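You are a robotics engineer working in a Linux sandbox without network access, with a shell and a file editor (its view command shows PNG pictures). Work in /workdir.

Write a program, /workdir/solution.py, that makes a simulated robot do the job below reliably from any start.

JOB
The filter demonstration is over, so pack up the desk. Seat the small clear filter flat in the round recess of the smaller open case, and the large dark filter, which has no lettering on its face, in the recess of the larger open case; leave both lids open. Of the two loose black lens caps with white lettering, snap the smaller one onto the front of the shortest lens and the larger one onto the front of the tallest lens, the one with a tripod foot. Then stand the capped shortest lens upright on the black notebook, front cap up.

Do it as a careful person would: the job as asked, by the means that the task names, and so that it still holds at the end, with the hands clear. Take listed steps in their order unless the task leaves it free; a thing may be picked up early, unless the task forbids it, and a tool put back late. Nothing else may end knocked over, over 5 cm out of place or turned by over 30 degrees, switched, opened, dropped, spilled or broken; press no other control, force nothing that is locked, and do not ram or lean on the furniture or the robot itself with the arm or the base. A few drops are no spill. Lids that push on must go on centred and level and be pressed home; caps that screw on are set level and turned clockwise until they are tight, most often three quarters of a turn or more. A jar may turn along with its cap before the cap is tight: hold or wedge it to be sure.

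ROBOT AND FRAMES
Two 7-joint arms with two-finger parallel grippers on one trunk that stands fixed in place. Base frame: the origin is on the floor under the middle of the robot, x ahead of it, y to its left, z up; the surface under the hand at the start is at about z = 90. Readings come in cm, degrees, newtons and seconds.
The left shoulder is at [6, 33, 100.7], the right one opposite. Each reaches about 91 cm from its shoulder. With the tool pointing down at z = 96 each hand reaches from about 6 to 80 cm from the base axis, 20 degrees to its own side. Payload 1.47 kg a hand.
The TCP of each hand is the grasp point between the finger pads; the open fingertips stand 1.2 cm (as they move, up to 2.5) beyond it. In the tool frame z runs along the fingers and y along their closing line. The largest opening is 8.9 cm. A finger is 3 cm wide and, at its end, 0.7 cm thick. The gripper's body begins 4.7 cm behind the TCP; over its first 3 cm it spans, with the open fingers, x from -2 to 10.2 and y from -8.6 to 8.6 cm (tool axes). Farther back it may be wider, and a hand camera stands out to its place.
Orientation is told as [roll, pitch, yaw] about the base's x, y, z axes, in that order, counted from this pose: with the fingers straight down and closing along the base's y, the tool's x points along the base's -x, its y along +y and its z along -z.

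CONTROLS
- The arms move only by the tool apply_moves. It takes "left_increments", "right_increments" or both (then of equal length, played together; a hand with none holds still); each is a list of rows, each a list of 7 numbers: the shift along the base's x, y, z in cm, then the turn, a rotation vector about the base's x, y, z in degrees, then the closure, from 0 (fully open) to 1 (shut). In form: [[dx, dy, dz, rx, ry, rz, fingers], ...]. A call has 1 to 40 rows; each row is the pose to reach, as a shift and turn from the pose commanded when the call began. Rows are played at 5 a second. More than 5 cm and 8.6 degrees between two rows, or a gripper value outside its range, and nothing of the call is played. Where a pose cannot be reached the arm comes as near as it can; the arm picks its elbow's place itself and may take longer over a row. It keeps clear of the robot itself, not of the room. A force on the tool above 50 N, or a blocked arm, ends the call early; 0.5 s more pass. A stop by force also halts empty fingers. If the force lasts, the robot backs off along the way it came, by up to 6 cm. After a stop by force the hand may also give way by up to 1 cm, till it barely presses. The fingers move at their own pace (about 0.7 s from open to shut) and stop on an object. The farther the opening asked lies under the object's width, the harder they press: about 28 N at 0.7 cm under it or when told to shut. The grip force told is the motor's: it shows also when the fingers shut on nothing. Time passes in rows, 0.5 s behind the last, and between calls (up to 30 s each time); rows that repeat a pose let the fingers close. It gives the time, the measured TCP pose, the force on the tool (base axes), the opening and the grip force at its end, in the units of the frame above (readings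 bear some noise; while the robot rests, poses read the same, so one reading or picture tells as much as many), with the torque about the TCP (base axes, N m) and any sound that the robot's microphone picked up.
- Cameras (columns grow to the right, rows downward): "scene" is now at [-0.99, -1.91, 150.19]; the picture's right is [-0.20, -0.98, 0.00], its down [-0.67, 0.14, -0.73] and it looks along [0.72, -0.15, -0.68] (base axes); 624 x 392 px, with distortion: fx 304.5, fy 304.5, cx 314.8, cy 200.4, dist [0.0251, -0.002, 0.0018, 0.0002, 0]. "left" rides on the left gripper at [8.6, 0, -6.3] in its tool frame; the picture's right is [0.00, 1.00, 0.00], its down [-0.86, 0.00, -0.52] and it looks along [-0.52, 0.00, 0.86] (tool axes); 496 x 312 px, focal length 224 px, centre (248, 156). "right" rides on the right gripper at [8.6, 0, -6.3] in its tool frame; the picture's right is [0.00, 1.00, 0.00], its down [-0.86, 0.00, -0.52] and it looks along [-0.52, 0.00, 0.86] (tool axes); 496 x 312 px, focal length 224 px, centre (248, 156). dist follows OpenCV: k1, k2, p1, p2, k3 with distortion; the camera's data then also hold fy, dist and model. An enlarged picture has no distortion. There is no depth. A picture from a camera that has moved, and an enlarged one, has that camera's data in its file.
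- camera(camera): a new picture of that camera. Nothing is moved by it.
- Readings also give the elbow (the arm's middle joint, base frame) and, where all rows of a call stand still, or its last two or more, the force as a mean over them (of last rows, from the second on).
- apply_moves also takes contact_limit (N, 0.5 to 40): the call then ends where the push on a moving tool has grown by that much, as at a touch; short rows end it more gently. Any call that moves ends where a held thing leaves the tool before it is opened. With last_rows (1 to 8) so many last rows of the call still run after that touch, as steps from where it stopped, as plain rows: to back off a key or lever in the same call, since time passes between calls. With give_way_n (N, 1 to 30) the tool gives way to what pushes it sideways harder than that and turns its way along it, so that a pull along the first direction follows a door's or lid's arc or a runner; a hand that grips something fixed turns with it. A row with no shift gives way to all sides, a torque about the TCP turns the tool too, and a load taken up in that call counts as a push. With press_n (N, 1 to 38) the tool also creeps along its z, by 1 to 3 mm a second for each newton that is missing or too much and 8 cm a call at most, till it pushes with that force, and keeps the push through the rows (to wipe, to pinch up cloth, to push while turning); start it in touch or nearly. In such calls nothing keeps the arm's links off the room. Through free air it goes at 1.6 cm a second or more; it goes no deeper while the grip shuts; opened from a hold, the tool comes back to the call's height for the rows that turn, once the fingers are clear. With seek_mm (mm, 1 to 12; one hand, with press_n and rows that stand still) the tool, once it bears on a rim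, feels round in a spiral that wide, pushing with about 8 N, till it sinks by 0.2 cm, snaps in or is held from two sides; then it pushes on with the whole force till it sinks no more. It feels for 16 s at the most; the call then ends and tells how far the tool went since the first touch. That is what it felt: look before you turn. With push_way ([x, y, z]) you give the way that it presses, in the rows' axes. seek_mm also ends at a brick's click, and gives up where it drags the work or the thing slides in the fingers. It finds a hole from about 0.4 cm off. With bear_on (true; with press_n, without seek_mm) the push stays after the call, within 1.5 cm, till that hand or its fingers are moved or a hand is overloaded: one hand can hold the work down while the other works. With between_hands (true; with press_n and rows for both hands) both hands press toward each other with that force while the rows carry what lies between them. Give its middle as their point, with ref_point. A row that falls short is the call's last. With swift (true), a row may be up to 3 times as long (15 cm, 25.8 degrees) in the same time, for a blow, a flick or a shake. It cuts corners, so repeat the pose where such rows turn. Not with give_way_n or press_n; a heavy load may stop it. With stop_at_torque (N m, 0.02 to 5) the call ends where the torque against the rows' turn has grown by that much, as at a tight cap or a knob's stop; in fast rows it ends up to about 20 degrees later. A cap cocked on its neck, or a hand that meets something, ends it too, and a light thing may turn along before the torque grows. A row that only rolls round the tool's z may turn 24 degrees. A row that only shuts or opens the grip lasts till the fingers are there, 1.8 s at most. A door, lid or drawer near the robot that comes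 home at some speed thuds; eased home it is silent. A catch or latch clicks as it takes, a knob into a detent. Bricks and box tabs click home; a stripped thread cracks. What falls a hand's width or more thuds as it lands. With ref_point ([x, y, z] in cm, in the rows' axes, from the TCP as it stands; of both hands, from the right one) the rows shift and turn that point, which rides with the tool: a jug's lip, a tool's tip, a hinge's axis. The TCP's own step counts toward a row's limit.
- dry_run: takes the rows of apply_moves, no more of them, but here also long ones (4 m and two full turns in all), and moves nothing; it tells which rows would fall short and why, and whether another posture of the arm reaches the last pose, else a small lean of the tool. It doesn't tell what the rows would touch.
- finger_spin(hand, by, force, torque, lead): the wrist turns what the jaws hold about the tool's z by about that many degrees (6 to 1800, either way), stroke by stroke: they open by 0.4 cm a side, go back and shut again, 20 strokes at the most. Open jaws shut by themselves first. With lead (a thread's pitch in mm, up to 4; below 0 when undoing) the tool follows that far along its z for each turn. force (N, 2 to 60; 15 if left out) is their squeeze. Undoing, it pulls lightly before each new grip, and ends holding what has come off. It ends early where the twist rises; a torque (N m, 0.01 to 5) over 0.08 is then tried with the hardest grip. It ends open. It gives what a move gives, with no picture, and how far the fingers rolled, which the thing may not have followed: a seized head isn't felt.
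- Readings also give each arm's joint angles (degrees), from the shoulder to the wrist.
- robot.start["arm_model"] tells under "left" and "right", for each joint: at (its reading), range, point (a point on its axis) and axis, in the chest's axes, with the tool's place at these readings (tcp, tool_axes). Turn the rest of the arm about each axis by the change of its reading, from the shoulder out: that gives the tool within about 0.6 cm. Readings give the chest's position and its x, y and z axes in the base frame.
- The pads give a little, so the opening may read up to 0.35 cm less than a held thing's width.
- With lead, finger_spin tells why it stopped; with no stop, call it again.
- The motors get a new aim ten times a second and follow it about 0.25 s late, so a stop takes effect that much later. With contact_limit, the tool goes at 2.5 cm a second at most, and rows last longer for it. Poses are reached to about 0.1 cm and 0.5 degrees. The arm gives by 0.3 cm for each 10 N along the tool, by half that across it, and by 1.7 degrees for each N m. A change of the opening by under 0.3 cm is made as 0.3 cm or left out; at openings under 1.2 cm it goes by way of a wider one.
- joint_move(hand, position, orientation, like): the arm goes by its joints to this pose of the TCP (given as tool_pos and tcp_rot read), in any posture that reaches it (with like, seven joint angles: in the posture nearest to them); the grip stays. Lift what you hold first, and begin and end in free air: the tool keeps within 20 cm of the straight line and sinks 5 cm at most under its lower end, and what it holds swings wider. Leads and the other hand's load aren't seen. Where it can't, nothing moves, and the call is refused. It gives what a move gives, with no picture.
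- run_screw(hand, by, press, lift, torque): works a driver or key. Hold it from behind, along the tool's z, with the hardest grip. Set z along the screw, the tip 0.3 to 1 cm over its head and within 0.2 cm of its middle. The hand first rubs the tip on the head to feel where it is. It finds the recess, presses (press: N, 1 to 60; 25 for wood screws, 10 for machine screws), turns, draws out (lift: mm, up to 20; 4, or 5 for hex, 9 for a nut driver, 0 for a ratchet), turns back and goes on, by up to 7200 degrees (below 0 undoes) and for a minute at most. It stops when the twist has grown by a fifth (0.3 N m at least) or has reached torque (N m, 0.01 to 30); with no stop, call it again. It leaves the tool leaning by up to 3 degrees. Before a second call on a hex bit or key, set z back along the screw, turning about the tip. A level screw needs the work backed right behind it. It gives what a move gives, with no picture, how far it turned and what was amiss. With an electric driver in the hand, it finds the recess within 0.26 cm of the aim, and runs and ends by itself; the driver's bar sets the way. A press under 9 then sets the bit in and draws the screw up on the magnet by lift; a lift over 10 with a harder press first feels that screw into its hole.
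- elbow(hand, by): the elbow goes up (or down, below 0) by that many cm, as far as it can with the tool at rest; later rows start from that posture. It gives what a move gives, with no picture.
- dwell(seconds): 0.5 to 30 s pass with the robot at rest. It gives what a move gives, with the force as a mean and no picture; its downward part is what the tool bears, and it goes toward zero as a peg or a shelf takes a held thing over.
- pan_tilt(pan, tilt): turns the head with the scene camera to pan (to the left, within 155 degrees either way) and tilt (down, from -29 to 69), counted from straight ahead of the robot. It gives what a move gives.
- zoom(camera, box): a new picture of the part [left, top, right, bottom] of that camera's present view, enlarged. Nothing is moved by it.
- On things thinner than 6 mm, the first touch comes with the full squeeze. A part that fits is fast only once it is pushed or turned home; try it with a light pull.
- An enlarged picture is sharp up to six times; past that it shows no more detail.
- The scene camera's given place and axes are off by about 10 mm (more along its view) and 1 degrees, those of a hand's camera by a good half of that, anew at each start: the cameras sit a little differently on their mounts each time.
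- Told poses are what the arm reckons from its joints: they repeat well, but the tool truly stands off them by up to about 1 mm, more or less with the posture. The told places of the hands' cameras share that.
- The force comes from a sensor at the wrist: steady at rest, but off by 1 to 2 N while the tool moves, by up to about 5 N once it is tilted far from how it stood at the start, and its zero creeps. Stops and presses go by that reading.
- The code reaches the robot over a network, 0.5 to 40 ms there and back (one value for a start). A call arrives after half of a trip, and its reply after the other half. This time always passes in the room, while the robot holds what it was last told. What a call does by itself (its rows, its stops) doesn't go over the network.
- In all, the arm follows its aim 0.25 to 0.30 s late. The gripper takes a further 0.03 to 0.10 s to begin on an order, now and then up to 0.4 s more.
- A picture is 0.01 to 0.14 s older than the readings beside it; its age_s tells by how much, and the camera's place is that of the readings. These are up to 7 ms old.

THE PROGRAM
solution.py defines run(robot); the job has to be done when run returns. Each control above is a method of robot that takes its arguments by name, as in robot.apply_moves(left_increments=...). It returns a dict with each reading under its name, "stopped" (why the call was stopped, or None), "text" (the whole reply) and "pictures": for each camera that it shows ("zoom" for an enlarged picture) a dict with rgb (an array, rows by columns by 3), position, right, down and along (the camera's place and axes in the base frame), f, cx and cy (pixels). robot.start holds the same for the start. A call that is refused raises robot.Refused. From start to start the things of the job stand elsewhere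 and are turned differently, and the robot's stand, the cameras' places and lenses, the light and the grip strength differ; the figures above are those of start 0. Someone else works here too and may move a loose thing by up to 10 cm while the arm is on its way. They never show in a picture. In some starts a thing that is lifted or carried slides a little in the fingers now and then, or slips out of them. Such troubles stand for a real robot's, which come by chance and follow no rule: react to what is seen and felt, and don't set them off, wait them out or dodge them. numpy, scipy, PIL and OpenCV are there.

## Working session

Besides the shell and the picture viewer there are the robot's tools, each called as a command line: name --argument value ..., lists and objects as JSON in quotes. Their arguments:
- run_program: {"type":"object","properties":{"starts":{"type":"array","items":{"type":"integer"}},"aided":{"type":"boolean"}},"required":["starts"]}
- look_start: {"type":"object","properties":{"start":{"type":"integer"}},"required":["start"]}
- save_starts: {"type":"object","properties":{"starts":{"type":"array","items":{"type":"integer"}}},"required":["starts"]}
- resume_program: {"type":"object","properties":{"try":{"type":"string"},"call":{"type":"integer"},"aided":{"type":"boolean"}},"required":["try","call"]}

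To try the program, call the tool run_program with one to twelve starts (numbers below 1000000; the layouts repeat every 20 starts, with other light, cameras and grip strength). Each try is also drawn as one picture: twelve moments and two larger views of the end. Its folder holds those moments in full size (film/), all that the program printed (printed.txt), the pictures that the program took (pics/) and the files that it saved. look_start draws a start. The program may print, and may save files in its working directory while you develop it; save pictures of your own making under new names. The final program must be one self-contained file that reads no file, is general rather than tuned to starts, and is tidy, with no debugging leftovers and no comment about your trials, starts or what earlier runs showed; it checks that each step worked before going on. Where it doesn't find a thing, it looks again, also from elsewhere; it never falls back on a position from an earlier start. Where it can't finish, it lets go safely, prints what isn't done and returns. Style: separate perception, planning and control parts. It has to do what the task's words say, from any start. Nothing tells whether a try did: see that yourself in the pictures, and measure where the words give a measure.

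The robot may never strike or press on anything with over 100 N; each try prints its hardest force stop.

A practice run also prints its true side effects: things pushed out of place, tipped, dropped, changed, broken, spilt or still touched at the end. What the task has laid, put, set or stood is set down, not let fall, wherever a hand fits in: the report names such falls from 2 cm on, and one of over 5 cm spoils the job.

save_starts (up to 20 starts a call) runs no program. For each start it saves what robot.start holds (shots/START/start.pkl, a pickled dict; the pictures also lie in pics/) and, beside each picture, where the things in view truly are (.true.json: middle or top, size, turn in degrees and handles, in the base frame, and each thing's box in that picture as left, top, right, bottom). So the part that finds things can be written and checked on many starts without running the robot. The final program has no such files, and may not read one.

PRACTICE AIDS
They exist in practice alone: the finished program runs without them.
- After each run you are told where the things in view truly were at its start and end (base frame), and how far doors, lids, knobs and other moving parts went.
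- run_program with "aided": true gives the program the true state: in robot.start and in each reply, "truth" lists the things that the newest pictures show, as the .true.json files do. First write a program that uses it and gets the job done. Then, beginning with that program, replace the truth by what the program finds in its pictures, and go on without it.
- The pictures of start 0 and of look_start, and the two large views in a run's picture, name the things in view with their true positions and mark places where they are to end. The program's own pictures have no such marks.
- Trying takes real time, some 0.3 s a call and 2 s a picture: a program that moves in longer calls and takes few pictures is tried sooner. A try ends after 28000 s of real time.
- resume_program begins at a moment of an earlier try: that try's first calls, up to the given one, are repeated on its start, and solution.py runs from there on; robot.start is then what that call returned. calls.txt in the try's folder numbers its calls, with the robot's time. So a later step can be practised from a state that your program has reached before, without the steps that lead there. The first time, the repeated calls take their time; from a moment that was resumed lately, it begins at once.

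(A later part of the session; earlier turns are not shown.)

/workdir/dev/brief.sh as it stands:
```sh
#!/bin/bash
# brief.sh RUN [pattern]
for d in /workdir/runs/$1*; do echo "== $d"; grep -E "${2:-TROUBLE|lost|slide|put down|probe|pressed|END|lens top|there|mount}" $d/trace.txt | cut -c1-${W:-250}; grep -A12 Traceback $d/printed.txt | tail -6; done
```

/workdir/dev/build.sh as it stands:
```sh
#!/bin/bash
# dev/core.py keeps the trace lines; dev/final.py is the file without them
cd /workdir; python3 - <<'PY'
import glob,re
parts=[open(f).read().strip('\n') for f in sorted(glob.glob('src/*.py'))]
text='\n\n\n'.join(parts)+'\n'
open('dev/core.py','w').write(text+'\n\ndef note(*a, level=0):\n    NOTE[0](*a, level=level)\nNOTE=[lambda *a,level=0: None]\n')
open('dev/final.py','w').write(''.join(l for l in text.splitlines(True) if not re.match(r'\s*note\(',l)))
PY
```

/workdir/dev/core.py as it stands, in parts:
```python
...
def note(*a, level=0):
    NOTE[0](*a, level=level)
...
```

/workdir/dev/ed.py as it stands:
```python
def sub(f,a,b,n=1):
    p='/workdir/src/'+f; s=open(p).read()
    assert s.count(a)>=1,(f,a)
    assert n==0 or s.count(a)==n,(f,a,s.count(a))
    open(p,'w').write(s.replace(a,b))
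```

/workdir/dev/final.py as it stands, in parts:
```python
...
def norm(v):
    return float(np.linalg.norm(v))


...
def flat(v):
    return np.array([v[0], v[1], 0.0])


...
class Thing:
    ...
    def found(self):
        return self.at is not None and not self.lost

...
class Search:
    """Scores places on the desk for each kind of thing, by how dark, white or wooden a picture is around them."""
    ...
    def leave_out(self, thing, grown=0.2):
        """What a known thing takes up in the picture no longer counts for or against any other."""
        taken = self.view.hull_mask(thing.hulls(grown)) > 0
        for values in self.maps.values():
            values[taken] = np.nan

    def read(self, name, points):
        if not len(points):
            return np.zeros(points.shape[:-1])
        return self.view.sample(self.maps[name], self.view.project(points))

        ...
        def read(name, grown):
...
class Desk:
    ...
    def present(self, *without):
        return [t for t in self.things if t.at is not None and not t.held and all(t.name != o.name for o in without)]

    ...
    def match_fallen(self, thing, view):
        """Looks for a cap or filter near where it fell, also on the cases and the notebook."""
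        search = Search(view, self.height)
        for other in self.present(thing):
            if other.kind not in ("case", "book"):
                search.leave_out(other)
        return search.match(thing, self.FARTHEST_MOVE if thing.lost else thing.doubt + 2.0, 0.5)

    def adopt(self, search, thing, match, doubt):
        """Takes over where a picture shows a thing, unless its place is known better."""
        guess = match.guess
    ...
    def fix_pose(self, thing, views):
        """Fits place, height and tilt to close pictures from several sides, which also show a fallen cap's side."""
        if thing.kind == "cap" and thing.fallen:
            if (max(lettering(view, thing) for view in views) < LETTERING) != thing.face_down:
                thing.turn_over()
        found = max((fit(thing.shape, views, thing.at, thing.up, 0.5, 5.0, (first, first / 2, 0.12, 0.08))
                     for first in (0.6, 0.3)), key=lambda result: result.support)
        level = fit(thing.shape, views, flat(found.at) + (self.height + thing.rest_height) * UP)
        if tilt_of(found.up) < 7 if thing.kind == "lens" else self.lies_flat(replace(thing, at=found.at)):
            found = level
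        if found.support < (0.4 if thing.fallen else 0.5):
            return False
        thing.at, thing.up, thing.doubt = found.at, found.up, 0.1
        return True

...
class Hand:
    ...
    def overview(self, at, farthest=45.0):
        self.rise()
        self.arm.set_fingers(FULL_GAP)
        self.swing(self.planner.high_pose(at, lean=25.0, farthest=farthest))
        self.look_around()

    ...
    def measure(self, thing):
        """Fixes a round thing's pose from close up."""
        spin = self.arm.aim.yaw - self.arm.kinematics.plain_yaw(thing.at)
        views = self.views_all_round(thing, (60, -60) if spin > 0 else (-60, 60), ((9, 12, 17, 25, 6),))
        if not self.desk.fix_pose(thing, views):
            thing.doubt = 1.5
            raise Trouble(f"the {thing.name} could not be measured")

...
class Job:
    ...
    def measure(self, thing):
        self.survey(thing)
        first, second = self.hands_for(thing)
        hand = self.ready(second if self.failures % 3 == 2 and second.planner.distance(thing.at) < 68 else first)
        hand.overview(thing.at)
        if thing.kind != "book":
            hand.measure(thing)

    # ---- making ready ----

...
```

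```bash
cd /workdir; cat src/a_head.py src/d_control.py; tail -60 runs/041_start86/trace.txt | cut -c1-260
```

```text
"""Pack up the desk after a filter demonstration.

Seats both filters in their open cases, snaps both front caps on and stands the capped short
lens on the notebook.  Lengths are in cm, angles in degrees, forces in N, all in the base frame.

Parts: geometry, perception (pictures -> poses), planning (poses -> clear paths),
control (paths -> robot calls) and the job, which checks each step before it takes the next.
"""
from dataclasses import dataclass, field, replace
from itertools import islice, product

import cv2
import numpy as np
from scipy.ndimage import gaussian_filter1d, maximum_filter
from scipy.optimize import least_squares
from scipy.spatial.transform import Rotation

# ======================================================================================
# Geometry
# ======================================================================================

UP = np.array([0.0, 0.0, 1.0])
TOOL_DOWN = np.diag([-1.0, 1.0, -1.0])
FULL_GAP = 8.9


def norm(v):
    return float(np.linalg.norm(v))


def unit(v):
    return np.asarray(v, float) / norm(v)


def heading(degrees):
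    return np.array([np.cos(np.radians(degrees)), np.sin(np.radians(degrees)), 0.0])


def bearing(v):
    return float(np.degrees(np.arctan2(v[1], v[0])))


def wrapped(degrees, period=360.0):
    return (degrees + period / 2) % period - period / 2


def flat(v):
    return np.array([v[0], v[1], 0.0])


def skew(v):
    return np.array([[0, -v[2], v[1]], [v[2], 0, -v[0]], [-v[1], v[0], 0]])


def about(axis, degrees):
    k, a = skew(axis), np.radians(degrees)
    return np.eye(3) + np.sin(a) * k + (1 - np.cos(a)) * k @ k


def leaning(up):
    """The shortest turn that takes the vertical to the direction up."""
    k = skew([-up[1], up[0], 0.0])
    return np.eye(3) + k + k @ k / (1 + up[2])


def tilt_of(up):
    return float(np.degrees(np.arccos(np.clip(up[2], -1, 1))))


def tip_reach(gap):
    """How far the fingertips stand beyond the TCP; their linkage swings on 5.5 cm arms."""
    return float(np.sqrt(5.5 ** 2 - (gap / 2 - 0.9) ** 2) - 2.97)


@dataclass(frozen=True)
class Pose:
    """A tool pose.  The yaw is not wrapped, so it also tells the way round; up is minus the tool's z."""
    at: np.ndarray
    yaw: float
    up: np.ndarray = field(default_factory=UP.copy)

    @property
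    def axes(self):
        return leaning(self.up) @ about(UP, self.yaw) @ TOOL_DOWN

    def raised(self, height):
        return replace(self, at=self.at + height * self.up)

    def shifted(self, by):
        return replace(self, at=self.at + by)

    def at_height(self, z):
        return replace(self, at=np.array([self.at[0], self.at[1], z]))

    def towards(self, other, share):
        return Pose(self.at + share * (other.at - self.at), self.yaw + share * (other.yaw - self.yaw),
                    unit(self.up + share * (other.up - self.up)))


def between(start, waypoints, step=4.0, turn=7.5):
    """Evenly spaced poses from start (left out) through the waypoints."""
    poses = []
    for goal in waypoints:
        swing = abs(goal.yaw - start.yaw) + np.degrees(norm(goal.up - start.up))
        count = int(np.ceil(max(norm(goal.at - start.at) / step, swing / turn, 1e-6)))
        poses += [start.towards(goal, k / count) for k in range(1, count + 1)]
        start = goal
    return poses

# ======================================================================================
# Control
# ======================================================================================

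class Trouble(Exception):
    """A step went wrong; the job looks again and repeats it."""


class Moved(Trouble):
    """A thing is no longer where it was measured."""


class Link:
    """The robot's calls, with the newest readings and the sounds heard since they were last asked for."""

    def __init__(self, robot):
        self.robot, self.reading, self.sounds = robot, dict(robot.start), []

    def call(self, name, **arguments):
        try:
            reply = getattr(self.robot, name)(**arguments)
        except self.robot.Refused as refusal:
            raise Trouble(f"{name} was refused: {refusal}") from None
        self.reading.update(reply)
        if reply.get("heard"):
            self.sounds.append(str(reply["heard"]))
        return reply

    def heard(self):
        sounds, self.sounds = " ".join(self.sounds), []
        return sounds


class Arm:
    """Moves one arm.  Keeps the commanded pose (aim), since rows count from it."""
    ROWS_A_CALL = 20

    def __init__(self, link, side):
        self.link, self.side = link, side
        start = link.reading
        self.kinematics = Kinematics(start["arm_model"][side], start["chest position"], start["chest axes"])
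        self.aim, self.opening = self.pose, FULL_GAP
        self.dither = np.random.default_rng(0)

    def read(self, name):
        return np.array(self.link.reading[f"{self.side}_{name}"], float)

    @property
    def joints(self):
        return self.read("joint angles")

    @property
    def gap(self):
        return float(self.read("finger_gap"))

    @property
    def gripping(self):
        return self.gap > self.opening + 0.2

    @property
    def pose(self):
        axes = Rotation.from_euler("xyz", self.read("tcp_rot"), degrees=True).as_matrix() @ TOOL_DOWN
        return self.kinematics.pose_of(self.read("tool_pos"), axes, self.joints)

    def play(self, poses, **options):
        """Runs through poses; tells why it stopped, or None."""
        closure = float(np.clip(1 - self.opening / FULL_GAP, 0, 1))
        for first in range(0, len(poses), self.ROWS_A_CALL):
            part, back = poses[first:first + self.ROWS_A_CALL], self.aim.axes.T
            rows = [[*map(float, p.at - self.aim.at),
                     *map(float, Rotation.from_matrix(p.axes @ back).as_rotvec(degrees=True)), closure] for p in part]
            reply = self.link.call("apply_moves", **{f"{self.side}_increments": rows}, **options)
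            self.aim, pose = part[-1], self.pose
            if reply["stopped"] or norm(pose.at - self.aim.at) > 0.2:
                self.aim = pose if norm(pose.up - self.aim.up) > 0.015 or abs(pose.yaw - self.aim.yaw) > 1 \
                    else replace(self.aim, at=pose.at)
            if reply["stopped"]:
                return reply["stopped"]
        return None

    def move(self, *waypoints, step=4.0, rest=0):
        """Goes through free air, and rests for so many rows at each waypoint."""
        poses = [pose for start, goal in zip((self.aim,) + waypoints, waypoints)
                 for pose in between(start, [goal], step) + [goal] * rest]
        stopped = self.play(poses)
        if not stopped and norm(self.pose.at - poses[-1].at) > 0.2:
            stopped = self.play(between(self.aim, poses[-1:], min(step, 1.0)))
        if stopped or norm(self.pose.at - poses[-1].at) > 0.5:
            raise Trouble(f"the {self.side} arm did not arrive: {stopped or 'out of reach'}")

    def swing(self, pose, joints):
        """Goes by the joints to a pose in a given posture; tells whether it got there."""
        angles = Rotation.from_matrix(pose.axes @ TOOL_DOWN).as_euler("xyz", degrees=True)
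        try:
            self.link.call("joint_move", hand=self.side, position=[*map(float, pose.at)],
                           orientation=[*map(float, angles)], like=[*map(float, joints)])
        except Trouble:
            return False
        self.aim = self.pose
        arrived = norm(self.aim.at - pose.at) < 0.5
        if arrived:
            self.aim = replace(pose, yaw=self.aim.yaw + wrapped(pose.yaw - self.aim.yaw))
        return arrived

    def set_fingers(self, opening):
        self.opening = min(opening, FULL_GAP)
        self.play([self.aim] * 2)

    def touch(self, goal, force=2.0, step=0.1):
        """Creeps to a pose; tells whether it met something on the way."""
        return bool(self.play(between(self.aim, [goal], step), contact_limit=force))

    def press(self, force, along=np.zeros(3)):
        """Pushes down for a moment, and perhaps moves sideways meanwhile; tells why it stopped, or None."""
        poses = between(self.aim, [self.aim.shifted(along)], 0.35)
        stopped = self.play(poses + poses[-1:] * 4, press_n=force, push_way=[0.0, 0.0, -1.0])
        self.aim = replace(self.aim, at=self.pose.at)
        return stopped

    def settle(self, goal, sideways=0.03, height=0.04):
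        """Brings the measured TCP close to the goal.  The joints move in small steps, so the aim is varied."""
        for attempt in range(25):
            error, slack = goal.at - self.pose.at, 1 + attempt / 8
            if norm(error[:2]) <= sideways * slack and abs(error[2]) <= height * slack:
                note("settled", attempt, error.round(2), level=1)
                return
            up = unit(goal.up + flat(self.dither.uniform(-0.005, 0.005, 3)))
            self.play([Pose(goal.at + np.clip(error / 2, -0.05, 0.05), goal.yaw, up)])


class Camera:
    """Takes enlarged pictures; these have no distortion."""

    def __init__(self, link, name):
        first = link.robot.start["pictures"][name]
        self.link, self.name, self.mount = link, name, Mount(first)
        self.whole = View(first, self.mount)

    def zoom(self, points=None):
        """A picture of the part of the view that holds these points, or of all of it."""
        low, high = np.zeros(2), np.array(self.whole.size, float)
        if points is not None:
            pixels = self.whole.project(points)
            middle, half = (pixels.max(0) + pixels.min(0)) / 2, np.ptp(pixels, axis=0) / 2 + 4
            half = np.minimum(np.clip((half / high).max(), 0.06, 0.5) * high, high / 2)
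            middle = np.clip(middle, half, high - half)
            low, high = middle - half, middle + half
        box = [*map(int, np.round(np.r_[low, high]))]
        return View(self.link.call("zoom", camera=self.name, box=box)["pictures"]["zoom"], self.mount)


class HandCamera(Camera):
    def __init__(self, link, arm):
        super().__init__(link, arm.side)
        self.arm, pose = arm, arm.pose
        self.offset, self.turn = (self.whole.told_at - pose.at) @ pose.axes, pose.axes.T @ self.whole.told_axes

    def from_pose(self, pose):
        """The whole view's geometry with the tool at a pose."""
        self.whole.told_at, self.whole.told_axes = pose.at + pose.axes @ self.offset, pose.axes @ self.turn
        return self.whole

    def zoom(self, points=None):
        pose = self.arm.pose
        self.from_pose(pose)
        view = super().zoom(points)
        view.cover(finger_hulls(pose, self.arm.gap))
        return view
2210s #201 lettered [ 0.09 -0.18] [[50.5, 18.2, 112.0], [51.3, 18.4, 112.0]]
2210s #201 lettered [0.05 0.06] [[53.3, 23.1, 112.0], [55.5, 23.1, 112.0]]
2210s #201 on top large cap [24.5 16.0 t45 z91.2 y109.0] tall lens None
2213s #202 seen tall lens 0.95 [52.03 19.99 90.06] 270 
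2213s #202 seen short lens 0.92 [ 47.83 -20.97  90.06] 0 
2213s #202 TROUBLE the left hand finds no clear way
2215s #202 go left [((47.4), (20.6), (124.1), 163), ((51.5), (21.9), (124.1), 104), ((51.5), (21.9), (121.7), 104)]
2219s #203 go left [((51.5), (21.9), (121.7), 104), ((50.6), (18.6), (121.7), 224), ((50.6), (18.6), (121.7), 224)]
2224s #204 lettered [ 0.06 -0.21] [[50.2, 18.2, 112.0], [51.2, 18.4, 112.0]]
2224s #204 lettered [0.04 0.02] [[53.4, 23.0, 112.0], [55.4, 23.1, 112.0]]
2224s #204 on top large cap [24.5 16.0 t45 z91.2 y109.0] tall lens None
2227s #205 seen tall lens 0.95 [52.01 19.96 90.06] 270 
2227s #205 seen short lens 0.96 [ 47.82 -21.01  90.06] 0 
2227s #205 TROUBLE the left hand finds no clear way
2229s #205 go left [((47.4), (20.6), (124.1), 163), ((51.5), (21.9), (124.1), 104), ((51.5), (21.9), (121.7), 104)]
2233s #206 go left [((51.5), (21.9), (121.7), 104), ((50.6), (18.6), (121.7), 224), ((50.6), (18.6), (121.7), 224)]
2239s #207 lettered [ 0.07 -0.23] [[50.3, 18.3, 112.0], [51.3, 18.4, 112.0]]
2239s #207 lettered [0.04 0.11] [[53.3, 23.1, 112.0], [55.6, 23.1, 112.0]]
2239s #207 on top large cap [24.5 16.0 t45 z91.2 y109.0] tall lens None
2242s #208 seen tall lens 0.95 [51.97 20.   90.06] 270 
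2242s #208 seen short lens 0.96 [ 47.78 -20.97  90.06] 0 
2242s #208 TROUBLE the left hand finds no clear way
2243s #208 go left [((47.4), (20.6), (124.1), 163), ((51.5), (21.9), (124.1), 104), ((51.5), (21.9), (121.7), 104)]
2247s #209 go left [((51.5), (21.9), (121.7), 104), ((50.6), (18.6), (121.7), 224), ((50.6), (18.6), (121.7), 224)]
2253s #210 lettered [ 0.02 -0.24] [[50.2, 18.3, 112.0], [51.6, 18.5, 112.0]]
2253s #210 lettered [ 0.04 -0.07] [[53.3, 23.1, 112.0], [55.1, 23.2, 112.0]]
2253s #210 on top large cap [24.5 16.0 t45 z91.2 y109.0] tall lens None
2256s #211 seen tall lens 0.95 [51.99 19.99 90.06] 270 
2256s #211 seen short lens 0.93 [ 47.8  -20.99  90.06] 0 
2256s #211 TROUBLE the left hand finds no clear way
2265s #212 seen notebook 0.79 [ 52.14 -37.94  90.06] 0 
2265s #212 seen short lens 0.94 [ 47.9  -20.92  90.06] 0 
2265s #212 yaw notebook [52.0 -38.0 t0 z90.0 y-90.0] 0.11
2267s #213 seen notebook 0.80 [ 52.13 -37.94  90.06] 0 
2267s #213 seen short lens 0.99 [ 47.82 -20.84  90.06] 0 
2267s #213 seen large cap 0.28 [52.75 20.48 90.06] 0 
2270s #213 go right [((41.7), (-21.2), (123.1), 136), ((46.4), (-19.6), (123.1), 136), ((46.4), (-19.6), (105.4), 136)]
2272s #214 recognise short lens [ 47.69 -20.84  89.83] 0.86 1.00
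2272s #214 go right [((46.4), (-19.6), (105.4), 136), ((47.2), (-22.8), (105.4), 256), ((47.2), (-22.8), (105.1), 256)]
2278s #215 recognise short lens [ 47.73 -21.04  89.79] 0.78 1.00
2278s #215 measured short lens [47.9 -20.9 t0 z90.8 y-90.0] (-0.36,-0.11,89.95 t3.2 s0.86 v1.00) (-0.13,0.01,90.03 t0.0 s0.81 v1.00)
2278s #215 yaw short lens [47.9 -20.9 t0 z90.8 y-90.0] 0.00
2278s #215 plan short lens right (merit 4.12 yaw 196 lean 0)
2279s #215 go right [((47.2), (-22.8), (105.1), 256), ((45.8), (-21.4), (105.1), 196), ((45.8), (-21.4), (103.3), 196)]
2283s #216 confirmed short lens [47.9 -20.9 t0 z90.8 y-90.0] (-0.15,-0.01,90.03 t0.0 s0.85 v1.00)
2284s #216 go right [((45.8), (-21.4), (103.3), 196), ((47.7), (-20.9), (103.3), 196), ((47.7), (-20.9), (99.8), 196)]
2286s #216 settled 0 [-0.04 -0.    0.03]
2293s #216 settled 0 [-0.03  0.01  0.01]
2295s #216 gripped short lens right 7.46 25.0
2297s #216    true-grip [ 0.13  0.05 -0.07] tilt 0
2297s #216 go right [((47.7), (-20.9), (101.0), 196), ((52.2), (-37.9), (101.0), 194), ((52.2), (-37.9), (101.0), 194)]
2299s #217 notebook there 0.89
2299s #217    true-grip [ 0.13 -0.03 -0.06] tilt 0
2300s #217 settled 0 [-0.04  0.   -0.03]
2304s #217 settled 0 [ 0.01 -0.01 -0.01]
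2314s #217 settled 1 [0.01 0.03 0.01]
2317s #217 touch down 0.08 0.08 -0.02
2318s #217 lens top 0.08
2320s #217 go right [((52.2), (-38.0), (123.1), 194), ((47.2), (-37.4), (123.1), 194), ((47.2), (-37.4), (123.1), 194)]
END clear filter: [0.1 0.  0.3] t0/0 z[90.3, 91.0] | dark filter: [0.1 0.  0.1] t0/0 z[90.3, 90.8] | small cap: [0.  0.  2.9] t0/0 z[97.4, 98.2] | large cap: [-27.5  -4.   -6.4] t45/0 z[91.2, 99.0] | short lens: [0.3 0.1 4.3] t0/0 z[92.1, 97.6]
```

```bash
cd /workdir; grep -n "#18[0-9] " runs/041_start86/trace.txt | cut -c1-260 | head -70; cat dev/trace_run.py; cat dev/b.sh
```

```text
1032:2090s #180 recognise tall lens [52.02 19.98 90.1 ] 0.89 1.00
1033:2090s #180 go left [((51.5), (21.9), (121.3), 104), ((50.6), (18.6), (121.3), 224), ((50.6), (18.6), (121.3), 224)]
1034:2096s #181 recognise tall lens [51.99 19.99 90.13] 0.86 1.00
1035:2096s #181 measured tall lens [52.0 20.0 t0 z90.8 y-90.0] (-0.15,-0.04,90.10 t0.5 s0.88 v1.00) (0.01,-0.01,90.08 t0.0 s0.81 v1.00)
1036:2096s #181 yaw tall lens [52.0 20.0 t0 z90.8 y-90.0] 270.00
1037:2096s #181 go left [((50.6), (18.6), (123.1), 224), ((45.8), (20.1), (123.1), 224), ((45.8), (20.1), (123.1), 224)]
1038:2101s #182 seen tall lens 0.40 [51.96 19.97 90.06] 270 
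1039:2101s #182 seen large cap 1.00 [38.01 19.97 90.06] 0 
1040:2103s #182 go left [((32.4), (23.5), (123.1), 118), ((37.1), (21.8), (123.1), 118), ((37.1), (21.8), (99.8), 118)]
1041:2106s #183 recognise large cap [37.97 20.   89.95] 1.00 1.00
1042:2106s #183 go left [((37.1), (21.8), (118.1), 118), ((36.4), (18.8), (118.1), 218), ((36.4), (18.8), (99.7), 218)]
1043:2112s #184 recognise large cap [38.   19.98 90.02] 1.00 1.00
1044:2112s #184 measured large cap [38.0 20.0 t0 z90.0 y-90.0] (0.00,-0.02,90.03 t1.0 s1.00 v1.00) (0.01,-0.02,90.04 t0.0 s0.99 v1.00)
1045:2112s #184 yaw large cap [38.0 20.0 t0 z90.0 y-90.0] 0.00
1046:2112s #184 plan large cap left (merit 4.24 yaw 128 lean 0)
1047:2114s #184 go left [((36.4), (18.8), (118.1), 218), ((36.8), (21.6), (118.1), 128), ((36.8), (21.6), (97.8), 128)]
1048:2120s #185 confirmed large cap [38.0 20.0 t0 z90.0 y-90.0] (-0.01,-0.02,90.03 t0.0 s0.99 v1.00)
1049:2122s #185 go left [((36.8), (21.6), (97.8), 128), ((38.0), (20.0), (97.8), 128), ((38.0), (20.0), (95.4), 128)]
1050:2124s #185 settled 0 [-0.02 -0.01  0.03]
1051:2129s #185 desk touch 0.04
1052:2130s #185 settled 0 [ 0.04 -0.01  0.02]
1053:2132s #185 gripped large cap left 7.88 27.5
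1054:2134s #185    true-grip [0.02 0.04 0.04] tilt 1
1055:2134s #185 go left [((38.0), (20.0), (117.8), 128), ((50.6), (21.4), (117.8), 134), ((50.6), (21.4), (117.8), 134)]
1056:2136s #185 TROUBLE the left arm did not arrive: stopped in row 12 (left hand): the held thing left the tool; the commanded pose is now the measured one
1057:2136s #185 fell large cap [24.5 16.0 t45 z91.2 y109.0] [50.6 21.4 90.1] [ 50.6  21.5 117.8]
1058:2138s #185 go left [((50.6), (21.5), (121.7), 134), ((51.5), (21.9), (121.7), 104), ((51.5), (21.9), (121.7), 104)]
1059:2140s #186 go left [((51.5), (21.9), (121.7), 104), ((50.6), (18.6), (121.7), 224), ((50.6), (18.6), (121.7), 224)]
1060:2145s #187 lettered [ 0.04 -0.24] [[50.4, 18.2, 112.0], [51.3, 18.4, 112.0]]
1061:2145s #187 lettered [ 0.03 -0.12] [[53.3, 23.1, 112.0], [54.7, 23.2, 112.0]]
1062:2145s #187 on top large cap [24.5 16.0 t45 z91.2 y109.0] tall lens None
1063:2148s #188 seen tall lens 0.84 [52.   20.   90.06] 270 
1064:2148s #188 seen short lens 0.99 [ 47.81 -21.05  90.06] 0 
1065:2153s #189 seen notebook 0.80 [ 52.12 -37.58  90.06] 0 
1066:2153s #189 seen tall lens 0.70 [52.9  19.88 90.06] 270 
1067:2153s #189 seen short lens 0.94 [ 48.26 -20.75  90.06] 0 
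"""development runner: the program itself does not see the truth; the trace compares with it"""
import sys,time,pickle,traceback; sys.path.insert(0,'/workdir/dev')
import core
from core import *
from aid import Rec
TN={'notebook':'notebook','tall lens':'telephoto zoom lens','large case':'77mm polarizing filter case','small case':'58mm UV filter case','short lens':'standard prime lens','large cap':'telephoto zoom front cap','dark filter':'77mm polarizing filter','small cap':'standard prime front cap','clear filter':'58mm UV filter'}
MID={'clear filter':.335,'dark filter':.22,'small cap':.39,'large cap':.39,'short lens':3.55}
def traced(robot,main=None,LEVEL=-1):
    rec=Rec(robot); full=open('trace.txt','w')
    def tr(n):
        t=rec.T.get(TN.get(n)); return None if t is None else (np.array(t.get('top',t.get('centre')),float),t)
    def hook(*a,level=0):
        out=[]; thing=None
        if a[0]=='true in hand':
            _,th,pose,g=a; t=tr(th.name); c=t[0].copy(); c[2]=(t[1]['foot_top_z'][0]+t[1]['foot_top_z'][1])/2 if 0 else c[2]
            a=('   true-grip',((c-(MID[th.name])*pose.axes@g.up-pose.at)@pose.axes-g.at).round(2),'tilt',t[1]['tilt'])
        for x in a:
            if isinstance(x,Thing):
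                thing=x; out.append(x.name); rec.log[-1].setdefault('thing',x.name); t=tr(x.name)
                if t: out.append(f"[{t[0][0]} {t[0][1]} t{t[1].get('tilt')} z{t[1].get('foot_top_z',[0])[0]} y{t[1].get('yaw')}]")
            elif isinstance(x,Fit):
                t=tr(thing.name) if thing else None; e=x.at-(flat(t[0]) if t else 0)
                out.append(f'({e[0]:.2f},{e[1]:.2f},{e[2]:.2f} t{tilt_of(x.up):.1f} s{x.support:.2f} v{x.seen:.2f})')
            elif isinstance(x,Station): out.append(f'(merit {x.merit:.2f} yaw {x.pose.yaw:.0f} lean {tilt_of(x.pose.up):.0f})')
            elif isinstance(x,Hand): pass
            elif isinstance(x,(float,np.floating)): out.append(f'{x:.2f}')
            else: out.append(str(x).replace('np.float64',''))
        line=f"{rec.last.get('time_s',0):.0f}s #{len(rec.log)} "+' '.join(out); print(line,file=full,flush=True)
        if level<=LEVEL: print(line[:150])
    ofit=core.fit; calls=[]
    def fit_(shape,views,at,up=UP,*a,**k):
        r=ofit(shape,views,at,up,*a,**k); return r
    oz=core.Camera.zoom
    def z(self,points=None):
        v=oz(self,points); rec.log[-1]['view']=v; rec.log[-1]['by']=[f.name for f in traceback.extract_stack()[-6:-1]]; return v
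    core.Camera.zoom=z
    core.NOTE[0]=hook; t0=time.process_time()
    def full_run(r):
        J=core.Job(r); J.do(); J.head.zoom()
    try: (main or full_run)(rec)
    except Exception: print(traceback.format_exc()[-1500:])
    finally:
        print('cpu',round(time.process_time()-t0),'pics',len(rec.log))
        for l in rec.log:
            if 'view' in l: v=l.pop('view'); l['err']=v.mount.error; l['gains']=v.mount.gains; l['covered']=np.packbits(v.covered>0)
        rec.save()
        T=rec.T; o=[]
        for a,b in(('clear filter','small case'),('dark filter','large case'),('small cap','short lens'),('large cap','tall lens'),('short lens','notebook')):
            try: f,k=T[TN[a]],T[TN[b]]; o.append(f"{a}: {(np.array(f['centre'])-k['centre']).round(1)} t{f['tilt']}/{k['tilt']} z{f['foot_top_z']}")
            except Exception: o.append(a+' ?')
        print('END',' | '.join(o),file=full,flush=True)
#!/bin/bash
W=${W:-260} /workdir/dev/brief.sh $1 "${2:-TROUBLE|END|probe|pressed|fell|put down|on top|slide}" | sed 's/; the commanded pose.*//; s/clear filter/CF/g; s/dark filter/DF/g; s/ arm did not arrive: stopped in row//; s/  */ /g; s#/workdir/runs/##'
```

```bash
cd /workdir; sed -n 1067,1100p runs/041_start86/trace.txt | cut -c1-220; ls runs/041_start86; grep -n "" runs/041_start86/calls.txt | wc -l; cat dev/drops.py | head -40
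```

```text
2153s #189 seen short lens 0.94 [ 48.26 -20.75  90.06] 0 
2159s #190 seen tall lens 0.74 [52.02 19.97 90.06] 270 
2159s #190 seen short lens 0.97 [ 47.85 -20.89  90.06] 0 
2163s #191 seen tall lens 0.63 [52.09 20.29 90.06] 270 
2166s #192 seen large cap 0.33 [52.23 19.17 90.06] 0 MOVED
2170s #193 seen tall lens 0.94 [52.01 19.99 90.06] 270 
2170s #193 seen short lens 0.94 [ 47.83 -21.    90.06] 0 
2170s #193 TROUBLE the left hand finds no clear way
2172s #193 go left [((47.4), (20.6), (124.1), 163), ((51.5), (21.9), (124.1), 104), ((51.5), (21.9), (121.7), 104)]
2176s #194 go left [((51.5), (21.9), (121.7), 104), ((50.6), (18.6), (121.7), 224), ((50.6), (18.6), (121.7), 224)]
2182s #195 lettered [ 0.04 -0.11] [[50.2, 18.3, 112.0], [51.0, 18.4, 112.0]]
2182s #195 lettered [0.04 0.05] [[53.3, 23.1, 112.0], [55.4, 23.1, 112.0]]
2182s #195 on top large cap [24.5 16.0 t45 z91.2 y109.0] tall lens None
2185s #196 seen tall lens 0.94 [52.02 19.96 90.06] 270 
2185s #196 seen short lens 0.96 [ 47.84 -21.01  90.06] 0 
2185s #196 TROUBLE the left hand finds no clear way
2186s #196 go left [((47.4), (20.6), (124.1), 163), ((51.5), (21.9), (124.1), 104), ((51.5), (21.9), (121.7), 104)]
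2190s #197 go left [((51.5), (21.9), (121.7), 104), ((50.6), (18.6), (121.7), 224), ((50.6), (18.6), (121.7), 224)]
2196s #198 lettered [ 0.09 -0.23] [[50.3, 18.2, 112.0], [52.1, 18.6, 112.0]]
2196s #198 lettered [ 0.06 -0.16] [[53.3, 23.1, 112.0], [54.3, 23.1, 112.0]]
2196s #198 on top large cap [24.5 16.0 t45 z91.2 y109.0] tall lens None
2199s #199 seen tall lens 0.95 [52.   20.   90.06] 270 
2199s #199 seen short lens 0.95 [ 47.79 -20.97  90.06] 0 
2199s #199 TROUBLE the left hand finds no clear way
2201s #199 go left [((47.4), (20.6), (124.1), 163), ((51.5), (21.9), (124.1), 104), ((51.5), (21.9), (121.7), 104)]
2205s #200 go left [((51.5), (21.9), (121.7), 104), ((50.6), (18.6), (121.7), 224), ((50.6), (18.6), (121.7), 224)]
2210s #201 lettered [ 0.09 -0.18] [[50.5, 18.2, 112.0], [51.3, 18.4, 112.0]]
2210s #201 lettered [0.05 0.06] [[53.3, 23.1, 112.0], [55.5, 23.1, 112.0]]
2210s #201 on top large cap [24.5 16.0 t45 z91.2 y109.0] tall lens None
2213s #202 seen tall lens 0.95 [52.03 19.99 90.06] 270 
2213s #202 seen short lens 0.92 [ 47.83 -20.97  90.06] 0 
2213s #202 TROUBLE the left hand finds no clear way
2215s #202 go left [((47.4), (20.6), (124.1), 163), ((51.5), (21.9), (124.1), 104), ((51.5), (21.9), (121.7), 104)]
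2219s #203 go left [((51.5), (21.9), (121.7), 104), ((50.6), (18.6), (121.7), 224), ((50.6), (18.6), (121.7), 224)]
calls.txt
film
film.png
log.pkl
pics
printed.txt
solution.py
trace.txt
1478
"""practice mains: a thing is let go on purpose, to try the recovery"""
from trace_run import *
PAIR={'large cap':'tall lens','small cap':'short lens','short lens':'notebook','clear filter':'small case','dark filter':'large case'}
def drop_main(cases):
    def main(robot):
        J=core.Job(robot); D=J.desk; J.attempt(J.get_bearings)
        for name,off,height in cases:
            thing,host=D[name],D[PAIR[name]]; step=J.put
            if off=='flip':
                J.measure(thing); J.attempt(J.turn_over,thing); thing.turn_over(); thing.fell_from=thing.at.copy()
                core.note('TEST flipped',thing)
            else:
                orig=core.Hand.lower_onto; todo=[1]
                def lower(self,host,pose,off=off,height=height,todo=todo):
                    if not todo: return orig(self,host,pose)
                    todo.pop(); self.go(pose.raised(height).shifted(np.array(off,float))); self.arm.set_fingers(FULL_GAP); self.link.call('dwell',seconds=1.5)
                    core.note('TEST dropped',self.held); raise Trouble('test drop')
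                core.Hand.lower_onto=lower
            J.attempt(step,thing,host)
            if off!='flip': core.Hand.lower_onto=orig
            core.note('TEST done',thing,thing.host is host)
        J.use(None); J.head.zoom()
    return main
def many_drops(cases):
    """cases: (name, host name to drop over or None, [(offset, height), ...])"""
    def main(robot):
        J=core.Job(robot); D=J.desk; J.ATTEMPTS=16; J.attempt(J.get_bearings)
        orig=core.Hand.lower_onto
        for name,over,drops in cases:
            thing,host=D[name],D[PAIR[name]]; step=J.put; todo=list(drops)
            def lower(self,host,pose,todo=todo,over=over):
                if not todo: return orig(self,host,pose)
                off,height=todo.pop(0)
                if over: pose=self.planner.put_station(self.held,self.grip,D[over],self.arm.aim.yaw).pose
                self.go(pose.raised(height).shifted(np.r_[off,0.0])); self.arm.set_fingers(FULL_GAP); self.link.call('dwell',seconds=1.5)
                core.note('TEST dropped',self.held); raise Trouble('test drop')
            core.Hand.lower_onto=lower
            J.attempt(step,thing,host)
            core.note('TEST done',thing,thing.host is host)
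        J.use(None); J.head.zoom()
```

```bash
cd /workdir; cat src/b1_views.py; awk 'length>120{print FILENAME": "FNR": "length}' dev/final.py; grep -c "note(" src/*.py
```

```text
# ======================================================================================
# Perception: pictures
# ======================================================================================

class Mount:
    """How a camera truly sits against its told place: a shift (cm) and a turn (rad) in its own axes.

    The gains undo its colour cast; they bring the desk in a first picture to the colour of wood."""
    WOOD = np.array([1.0, 0.86, 0.53])

    def __init__(self, picture):
        colours = cv2.GaussianBlur(np.asarray(picture["rgb"], np.float32), (0, 0), 1.5).reshape(-1, 3)
        warmth = colours[:, 0] - colours[:, 2]
        desk = np.median(colours[warmth >= np.percentile(warmth, 95)], axis=0) + 1
        self.error, self.gains = np.zeros(6), np.float32(self.WOOD * desk[0] / desk)


class View:
    """A picture without distortion, and its camera."""

    def __init__(self, picture, mount):
        self.rgb = np.asarray(picture["rgb"], np.float32) * mount.gains
        self.size = self.rgb.shape[1::-1]
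        self.f, self.centre = float(picture["f"]), np.array([picture["cx"], picture["cy"]], float) - 0.5
        self.told_at = np.array(picture["position"], float)
        u, _, v = np.linalg.svd(np.array([picture["right"], picture["down"], picture["along"]], float).T)
        self.told_axes, self.mount = u @ v, mount
        self.covered = np.zeros(self.rgb.shape[:2], np.uint8)

    def frame(self, error=None):
        error = self.mount.error if error is None else error
        return self.told_at + self.told_axes @ error[:3], self.told_axes @ Rotation.from_rotvec(error[3:]).as_matrix()

    @property
    def at(self):
        return self.frame()[0]

    def depth(self, points):
        at, axes = self.frame()
        return (points - at) @ axes[:, 2]

    def project(self, points):
        at, axes = self.frame()
        local = (points - at) @ axes
        return self.centre + self.f * local[..., :2] / np.maximum(local[..., 2:], 0.5)

    def shows(self, points):
        return bool((np.abs(self.project(points) - self.centre) < self.centre).all())

    def rays(self, pixels, error=None):
        at, axes = self.frame(error)
        return at, np.concatenate([(pixels - self.centre) / self.f, np.ones_like(pixels[..., :1])], -1) @ axes.T

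    def on_plane(self, pixels, z):
        at, rays = self.rays(np.asarray(pixels, float))
        return at + rays * ((z - at[2]) / rays[..., 2:])

    def sample(self, image, pixels, outside=np.nan):
        """Values of an image (of this picture's size) at pixels given as an array [..., n, 2]."""
        grid = np.clip(pixels, -9, 9999).reshape(-1, pixels.shape[-2], 2).astype(np.float32)
        values = [cv2.remap(image, part, None, cv2.INTER_LINEAR, borderMode=cv2.BORDER_CONSTANT,
                            borderValue=(outside,) * 4) for part in np.array_split(grid, len(grid) // 30000 + 1)]
        return np.concatenate(values).reshape(pixels.shape[:-1] + image.shape[2:])

    def hull_mask(self, point_sets):
        """The pixels that the convex hulls of some sets of points take up."""
        mask = np.zeros(self.rgb.shape[:2], np.uint8)
        for points in point_sets:
            points = points[self.depth(points) > 0.5]
            if len(points) > 2:
                pixels = np.clip(self.project(points) * 8, -1e5, 1e5).astype(np.int32)
                cv2.fillConvexPoly(mask, cv2.convexHull(pixels), 1, shift=3)
        return mask

    def cover(self, point_sets):
        """Marks what is hidden behind the robot or another body."""
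        self.covered |= self.hull_mask(point_sets)


def ball_hulls(balls):
    ring = heading_ring(8)
    sphere = np.vstack([ring, ring[:, ::-1], ring[:, [0, 2, 1]]])
    return [ball[:3] + 1.1 * ball[3] * sphere for ball in balls]


def finger_hulls(pose, gap):
    """What the fingers hide, as sets of points."""
    tip = tip_reach(gap)
    return [pose.at + np.array([(x, side * y, z) for x in (-1.75, 1.75) for y in (gap / 2 - 0.2, gap / 2 + thick)
                                for z in (tip - back, tip - 5)]) @ pose.axes.T
            for side in (-1, 1) for thick, back in ((0.95, -0.2), (1.7, 0.8))]


# ======================================================================================
# Perception: fitting round bodies to their outlines
# ======================================================================================

class Shape:
    """A body of revolution, from (height, radius) pairs.  A hollow one is a light patch seen through a dark wall.

    A low one is hugged by its shadow, from which only the wood's colour tells it."""

    def __init__(self, profile, hollow=False):
        self.corners, self.hollow = np.array(profile, float), hollow
        self.profile = np.vstack([np.linspace(a, b, int(abs(b[0] - a[0]) / 0.3) + 2)
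                                  for a, b in zip(self.corners, self.corners[1:])])
        self.height, self.radius = self.corners[:, 0].max(), self.corners[:, 1].max()
        self.low = self.height < 1 and not hollow

    def circles(self, at, up=UP, grown=0.0):
        around = heading_ring(72) @ leaning(up).T
        return [at + z * up + (r + grown) * around for z, r in self.corners]

    def hulls(self, at, up=UP, grown=0.0):
        circles = self.circles(at, up, grown)
        return [np.vstack(pair) for pair in zip(circles, circles[1:])]

    def mask(self, view, at, up=UP):
        if self.hollow:
            return np.minimum.reduce([view.hull_mask([circle]) for circle in self.circles(at, up)])
        return view.hull_mask(self.hulls(at, up))

    def miss(self, origin, rays, at, up):
        """How far each ray passes outside the outline."""
        axes = leaning(up)
        origin, rays = (origin - at) @ axes, rays @ axes
        along = (self.profile[:, 0] - origin[2]) / rays[:, 2:]
        beyond = np.hypot(origin[0] + along * rays[:, :1], origin[1] + along * rays[:, 1:2]) - self.profile[:, 1]
        return beyond.max(1) if self.hollow else beyond.min(1)


def heading_ring(count):
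    angles = np.linspace(0, 2 * np.pi, count, endpoint=False)
    return np.column_stack([np.cos(angles), np.sin(angles), np.zeros(count)])


EDGE_POINTS, EDGE_FLOOR, EDGE_STEP = 160, 70.0, 0.15
WARMTH, WARMTH_FLOOR = 3.0, 15.0


def trace(view, shape, at, up, reach):
    """Edge pixels within reach (cm) of a body's expected outline, and the number of places that were in view."""
    contours, _ = cv2.findContours(shape.mask(view, at, up), cv2.RETR_EXTERNAL, cv2.CHAIN_APPROX_NONE)
    line = max(contours, key=len)[:, 0].astype(float) if contours else np.empty((0, 2))
    if len(line) < 30:
        return np.empty((0, 2)), 0
    line = gaussian_filter1d(line, max(1.5, len(line) / 200), axis=0, mode="wrap")
    along = np.roll(line, -1, 0) - np.roll(line, 1, 0)
    picked = np.linspace(0, len(line), EDGE_POINTS, endpoint=False).astype(int)
    line, along = line[picked], along[picked] / np.linalg.norm(along[picked], axis=1, keepdims=True)
    lighter = along[:, ::-1] * ([1, -1] if shape.hollow else [-1, 1])

    span = max(1.5, reach * view.f / view.depth(at + shape.height * up))
    offsets = np.arange(-np.ceil(span) - 3, np.ceil(span) + 3.1, 0.5)
    pixels = line[:, None] + offsets[:, None] * lighter[:, None]
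    colours = np.where(view.covered[..., None] > 0, np.nan, view.rgb).astype(np.float32)
    strips = np.mean([view.sample(colours, pixels + side * along[:, None]) for side in (-1, 0, 1)], 0)
    seen = ~np.isnan(strips).any((1, 2))
    if not seen.any():
        return np.empty((0, 2)), 0
    line, lighter = line[seen], lighter[seen]
    red, green, blue = np.moveaxis(gaussian_filter1d(strips[seen], 1.0, axis=1), -1, 0)
    light, warmth = (red + green) / 2, np.maximum(red - blue, 0) * shape.low
    level = np.log(light + EDGE_FLOOR) + WARMTH * warmth / (red + blue + WARMTH_FLOOR)

    rows = np.arange(len(line))[:, None]
    rise = (level[:, 6:] - level[:, :-6])[:, 3:-3]
    best = (rise * (1 - 0.3 * (offsets[6:-6] / offsets[-7]) ** 2)).argmax(1)
    near = best[:, None] + 6 + np.arange(-4, 5)
    slope = np.maximum(np.gradient(light + 2 * warmth, axis=1)[rows, near], 0) ** 2
    found = (slope * offsets[near]).sum(1) / (slope.sum(1) + 1e-9)
    sharp = rise[rows[:, 0], best] > EDGE_STEP
    return (line + found[:, None] * lighter)[sharp], int(seen.sum())


@dataclass(frozen=True)
class Fit:
    """A round body's pose, the share of its outline in view, and the least share of that in any view that fits."""
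    at: np.ndarray
    up: np.ndarray
    seen: float = 0.0
    support: float = 0.0


def fit(shape, views, at, up=UP, height=0.02, tilt=0.05, reaches=(0.6, 0.3, 0.12, 0.08), mount=None):
    """Fits a body to its outlines.  Its height and tilt may be off by about so much; a given mount is fitted too."""
    prior = np.r_[at, up[:2], np.zeros(6 if mount else 0)]
    spread = np.r_[9, 9, height, [np.radians(tilt)] * 2, [0.6] * 3, [0.012] * 3][:len(prior)]
    state = np.r_[at, up[:2], mount.error if mount else []]

    def pose(x):
        return x[:3], np.r_[x[3:5], np.sqrt(max(0.1, 1 - x[3:5] @ x[3:5]))]

    def misses(x):
        return np.concatenate([shape.miss(*view.rays(edge, x[5:] if mount else None), *pose(x))
                               for view, (edge, _) in zip(views, traces)])

    for reach in reaches:
        traces = [trace(view, shape, *pose(state), reach) for view in views]
        if sum(len(edge) for edge, _ in traces) < 20:
            return Fit(at, up)
        for scale in (reach / 2, reach / 4, reach / 6, reach / 6):
            miss = misses(state)
            slopes = np.column_stack([(misses(state + 1e-4 * step) - miss) / 1e-4 for step in np.eye(len(state))])
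            weighted = slopes.T / (1 + (miss / scale) ** 2) / max(0.07, reach / 2) ** 2
            state = state - np.linalg.solve(weighted @ slopes + np.diag(spread ** -2),
                                            weighted @ miss + (state - prior) / spread ** 2)
        if mount:
            mount.error = state[5:]
    seen = np.array([count for _, count in traces])
    close = np.split(np.abs(misses(state)) < max(0.1, reaches[-1] / 2), np.cumsum([len(e) for e, _ in traces])[:-1])
    support = min((part.sum() / count for part, count in zip(close, seen) if count > 20), default=0.0)
    return Fit(*pose(state), seen.mean() / EDGE_POINTS, support)
dev/final.py: 1149: 121
dev/final.py: 1754: 121
dev/final.py: 1762: 121
dev/final.py: 1772: 123
dev/final.py: 2045: 121
src/a_head.py:0
src/b1_views.py:0
src/b2_things.py:10
src/c_plan.py:0
src/d_control.py:1
src/e_hand.py:14
src/f_job.py:5
```

```bash
cd /workdir/dev; cp -r ../src /tmp/src_before_042; PYTHONPATH=. python3 - <<'EOF'
from ed import sub
sub('b2_things.py','''        search = Search(view, self.height)
        for other in self.present(thing):
            if other.kind not in ("case", "book"):
                search.leave_out(other)
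        return search.match(thing, self.FARTHEST_MOVE if thing.lost else thing.doubt + 2.0, 0.5)
''','''        search = Search(view, self.height)
        for other in self.present(thing):
            if other.kind not in ("case", "book"):
                search.leave_out(other)
        match = search.match(thing, self.FARTHEST_MOVE if thing.lost else thing.doubt + 2.0, 0.5)
        lenses = [other for other in self.present() if other.kind == "lens" and other.found]
        return match if match and all(norm(flat(match.guess.at - lens.at)) > 5 for lens in lenses) else None
''')
sub('f_job.py','''        hand.overview(thing.at)
        if thing.kind != "book":
            hand.measure(thing)
''','''        hand.overview(thing.at)
        if thing.kind != "book":
            thing.lost = thing.fallen and thing not in self.desk.seen
            hand.measure(thing)
''')
sub('b2_things.py','''        if found.support < (0.4 if thing.fallen else 0.5):
            return False
        thing.at, thing.up, thing.doubt = found.at, found.up, 0.1
''','''        if found.support < (0.4 if thing.fallen else 0.5):
            return False
        thing.at, thing.up, thing.doubt, thing.lost = found.at, found.up, 0.1, False
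''')
EOF
bash build.sh; awk 'length>120{print FNR": "$0}' final.py
cat > lint.py <<'EOF'
import ast,sys,re
src=open(sys.argv[1]).read(); tree=ast.parse(src)
names=[n.id for n in ast.walk(tree) if isinstance(n,ast.Name) and isinstance(n.ctx,ast.Load)]+[n.attr for n in ast.walk(tree) if isinstance(n,ast.Attribute) and isinstance(n.ctx,ast.Load)]
used=set(names)
for n in ast.walk(tree):
    if isinstance(n,(ast.FunctionDef,ast.ClassDef)) and n.name not in used and not n.name.startswith('__'): print('unused def',n.name,n.lineno)
    if isinstance(n,(ast.Import,ast.ImportFrom)):
        for a in n.names:
            if (a.asname or a.name) not in used: print('unused import',a.name)
    if isinstance(n,ast.FunctionDef):
        loads={m.id for m in ast.walk(n) if isinstance(m,ast.Name) and isinstance(m.ctx,ast.Load)}
        for m in ast.walk(n):
            if isinstance(m,ast.Name) and isinstance(m.ctx,ast.Store) and m.id not in loads and m.id!='_': print('unused var',n.name,m.id,m.lineno)
        for a in n.args.args:
            if a.arg not in loads and a.arg not in('self','cls'): print('unused arg',n.name,a.arg,n.lineno)
    if isinstance(n,ast.Attribute) and isinstance(n.ctx,ast.Store) and n.attr not in used: print('unused attr',n.attr,n.lineno)
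for n in tree.body:
    if isinstance(n,ast.Assign):
        for m in ast.walk(n.targets[0]):
            if isinstance(m,ast.Name) and m.id not in used: print('unused const',m.id)
import builtins
defined=set(dir(builtins))|{m.id for m in ast.walk(tree) if isinstance(m,ast.Name) and isinstance(m.ctx,ast.Store)}|{n.name for n in ast.walk(tree) if isinstance(n,(ast.FunctionDef,ast.ClassDef))}|{a.arg for a in ast.walk(tree) if isinstance(a,ast.arg)}|{(a.asname or a.name) for n in ast.walk(tree) if isinstance(n,(ast.Import,ast.ImportFrom)) for a in n.names}|{n.name for n in ast.walk(tree) if isinstance(n,ast.ExceptHandler)}
print('undefined',{n.id for n in ast.walk(tree) if isinstance(n,ast.Name)}-defined)
EOF
python3 lint.py final.py
```

```text
1151:                 merit = min(room, 3.0) - stretch + 2 * min(beside, 0.6) + 4 * np.clip(clearance(balls, lids), -0.2, 0.05)
1756:         """Where a fallen thing lies on a dark base, or None.  On a lens or the notebook only a cap's lettering shows."""
1764:             self.look_from(guess, self.arm.kinematics.plain_yaw(seat) + spin, heights=(9, 14, 20, 26), margin=within - 2)
1774:         station = at is not None and self.planner.station(planned_grip(thing), at, UP, FULL_GAP, without, self.arm.aim.yaw)
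2048:                        for hand, lean in product(self.hands, {-size, size}) if (station := stations(hand.planner, lean))]
unused import least_squares
unused def run 2189
undefined set()
```

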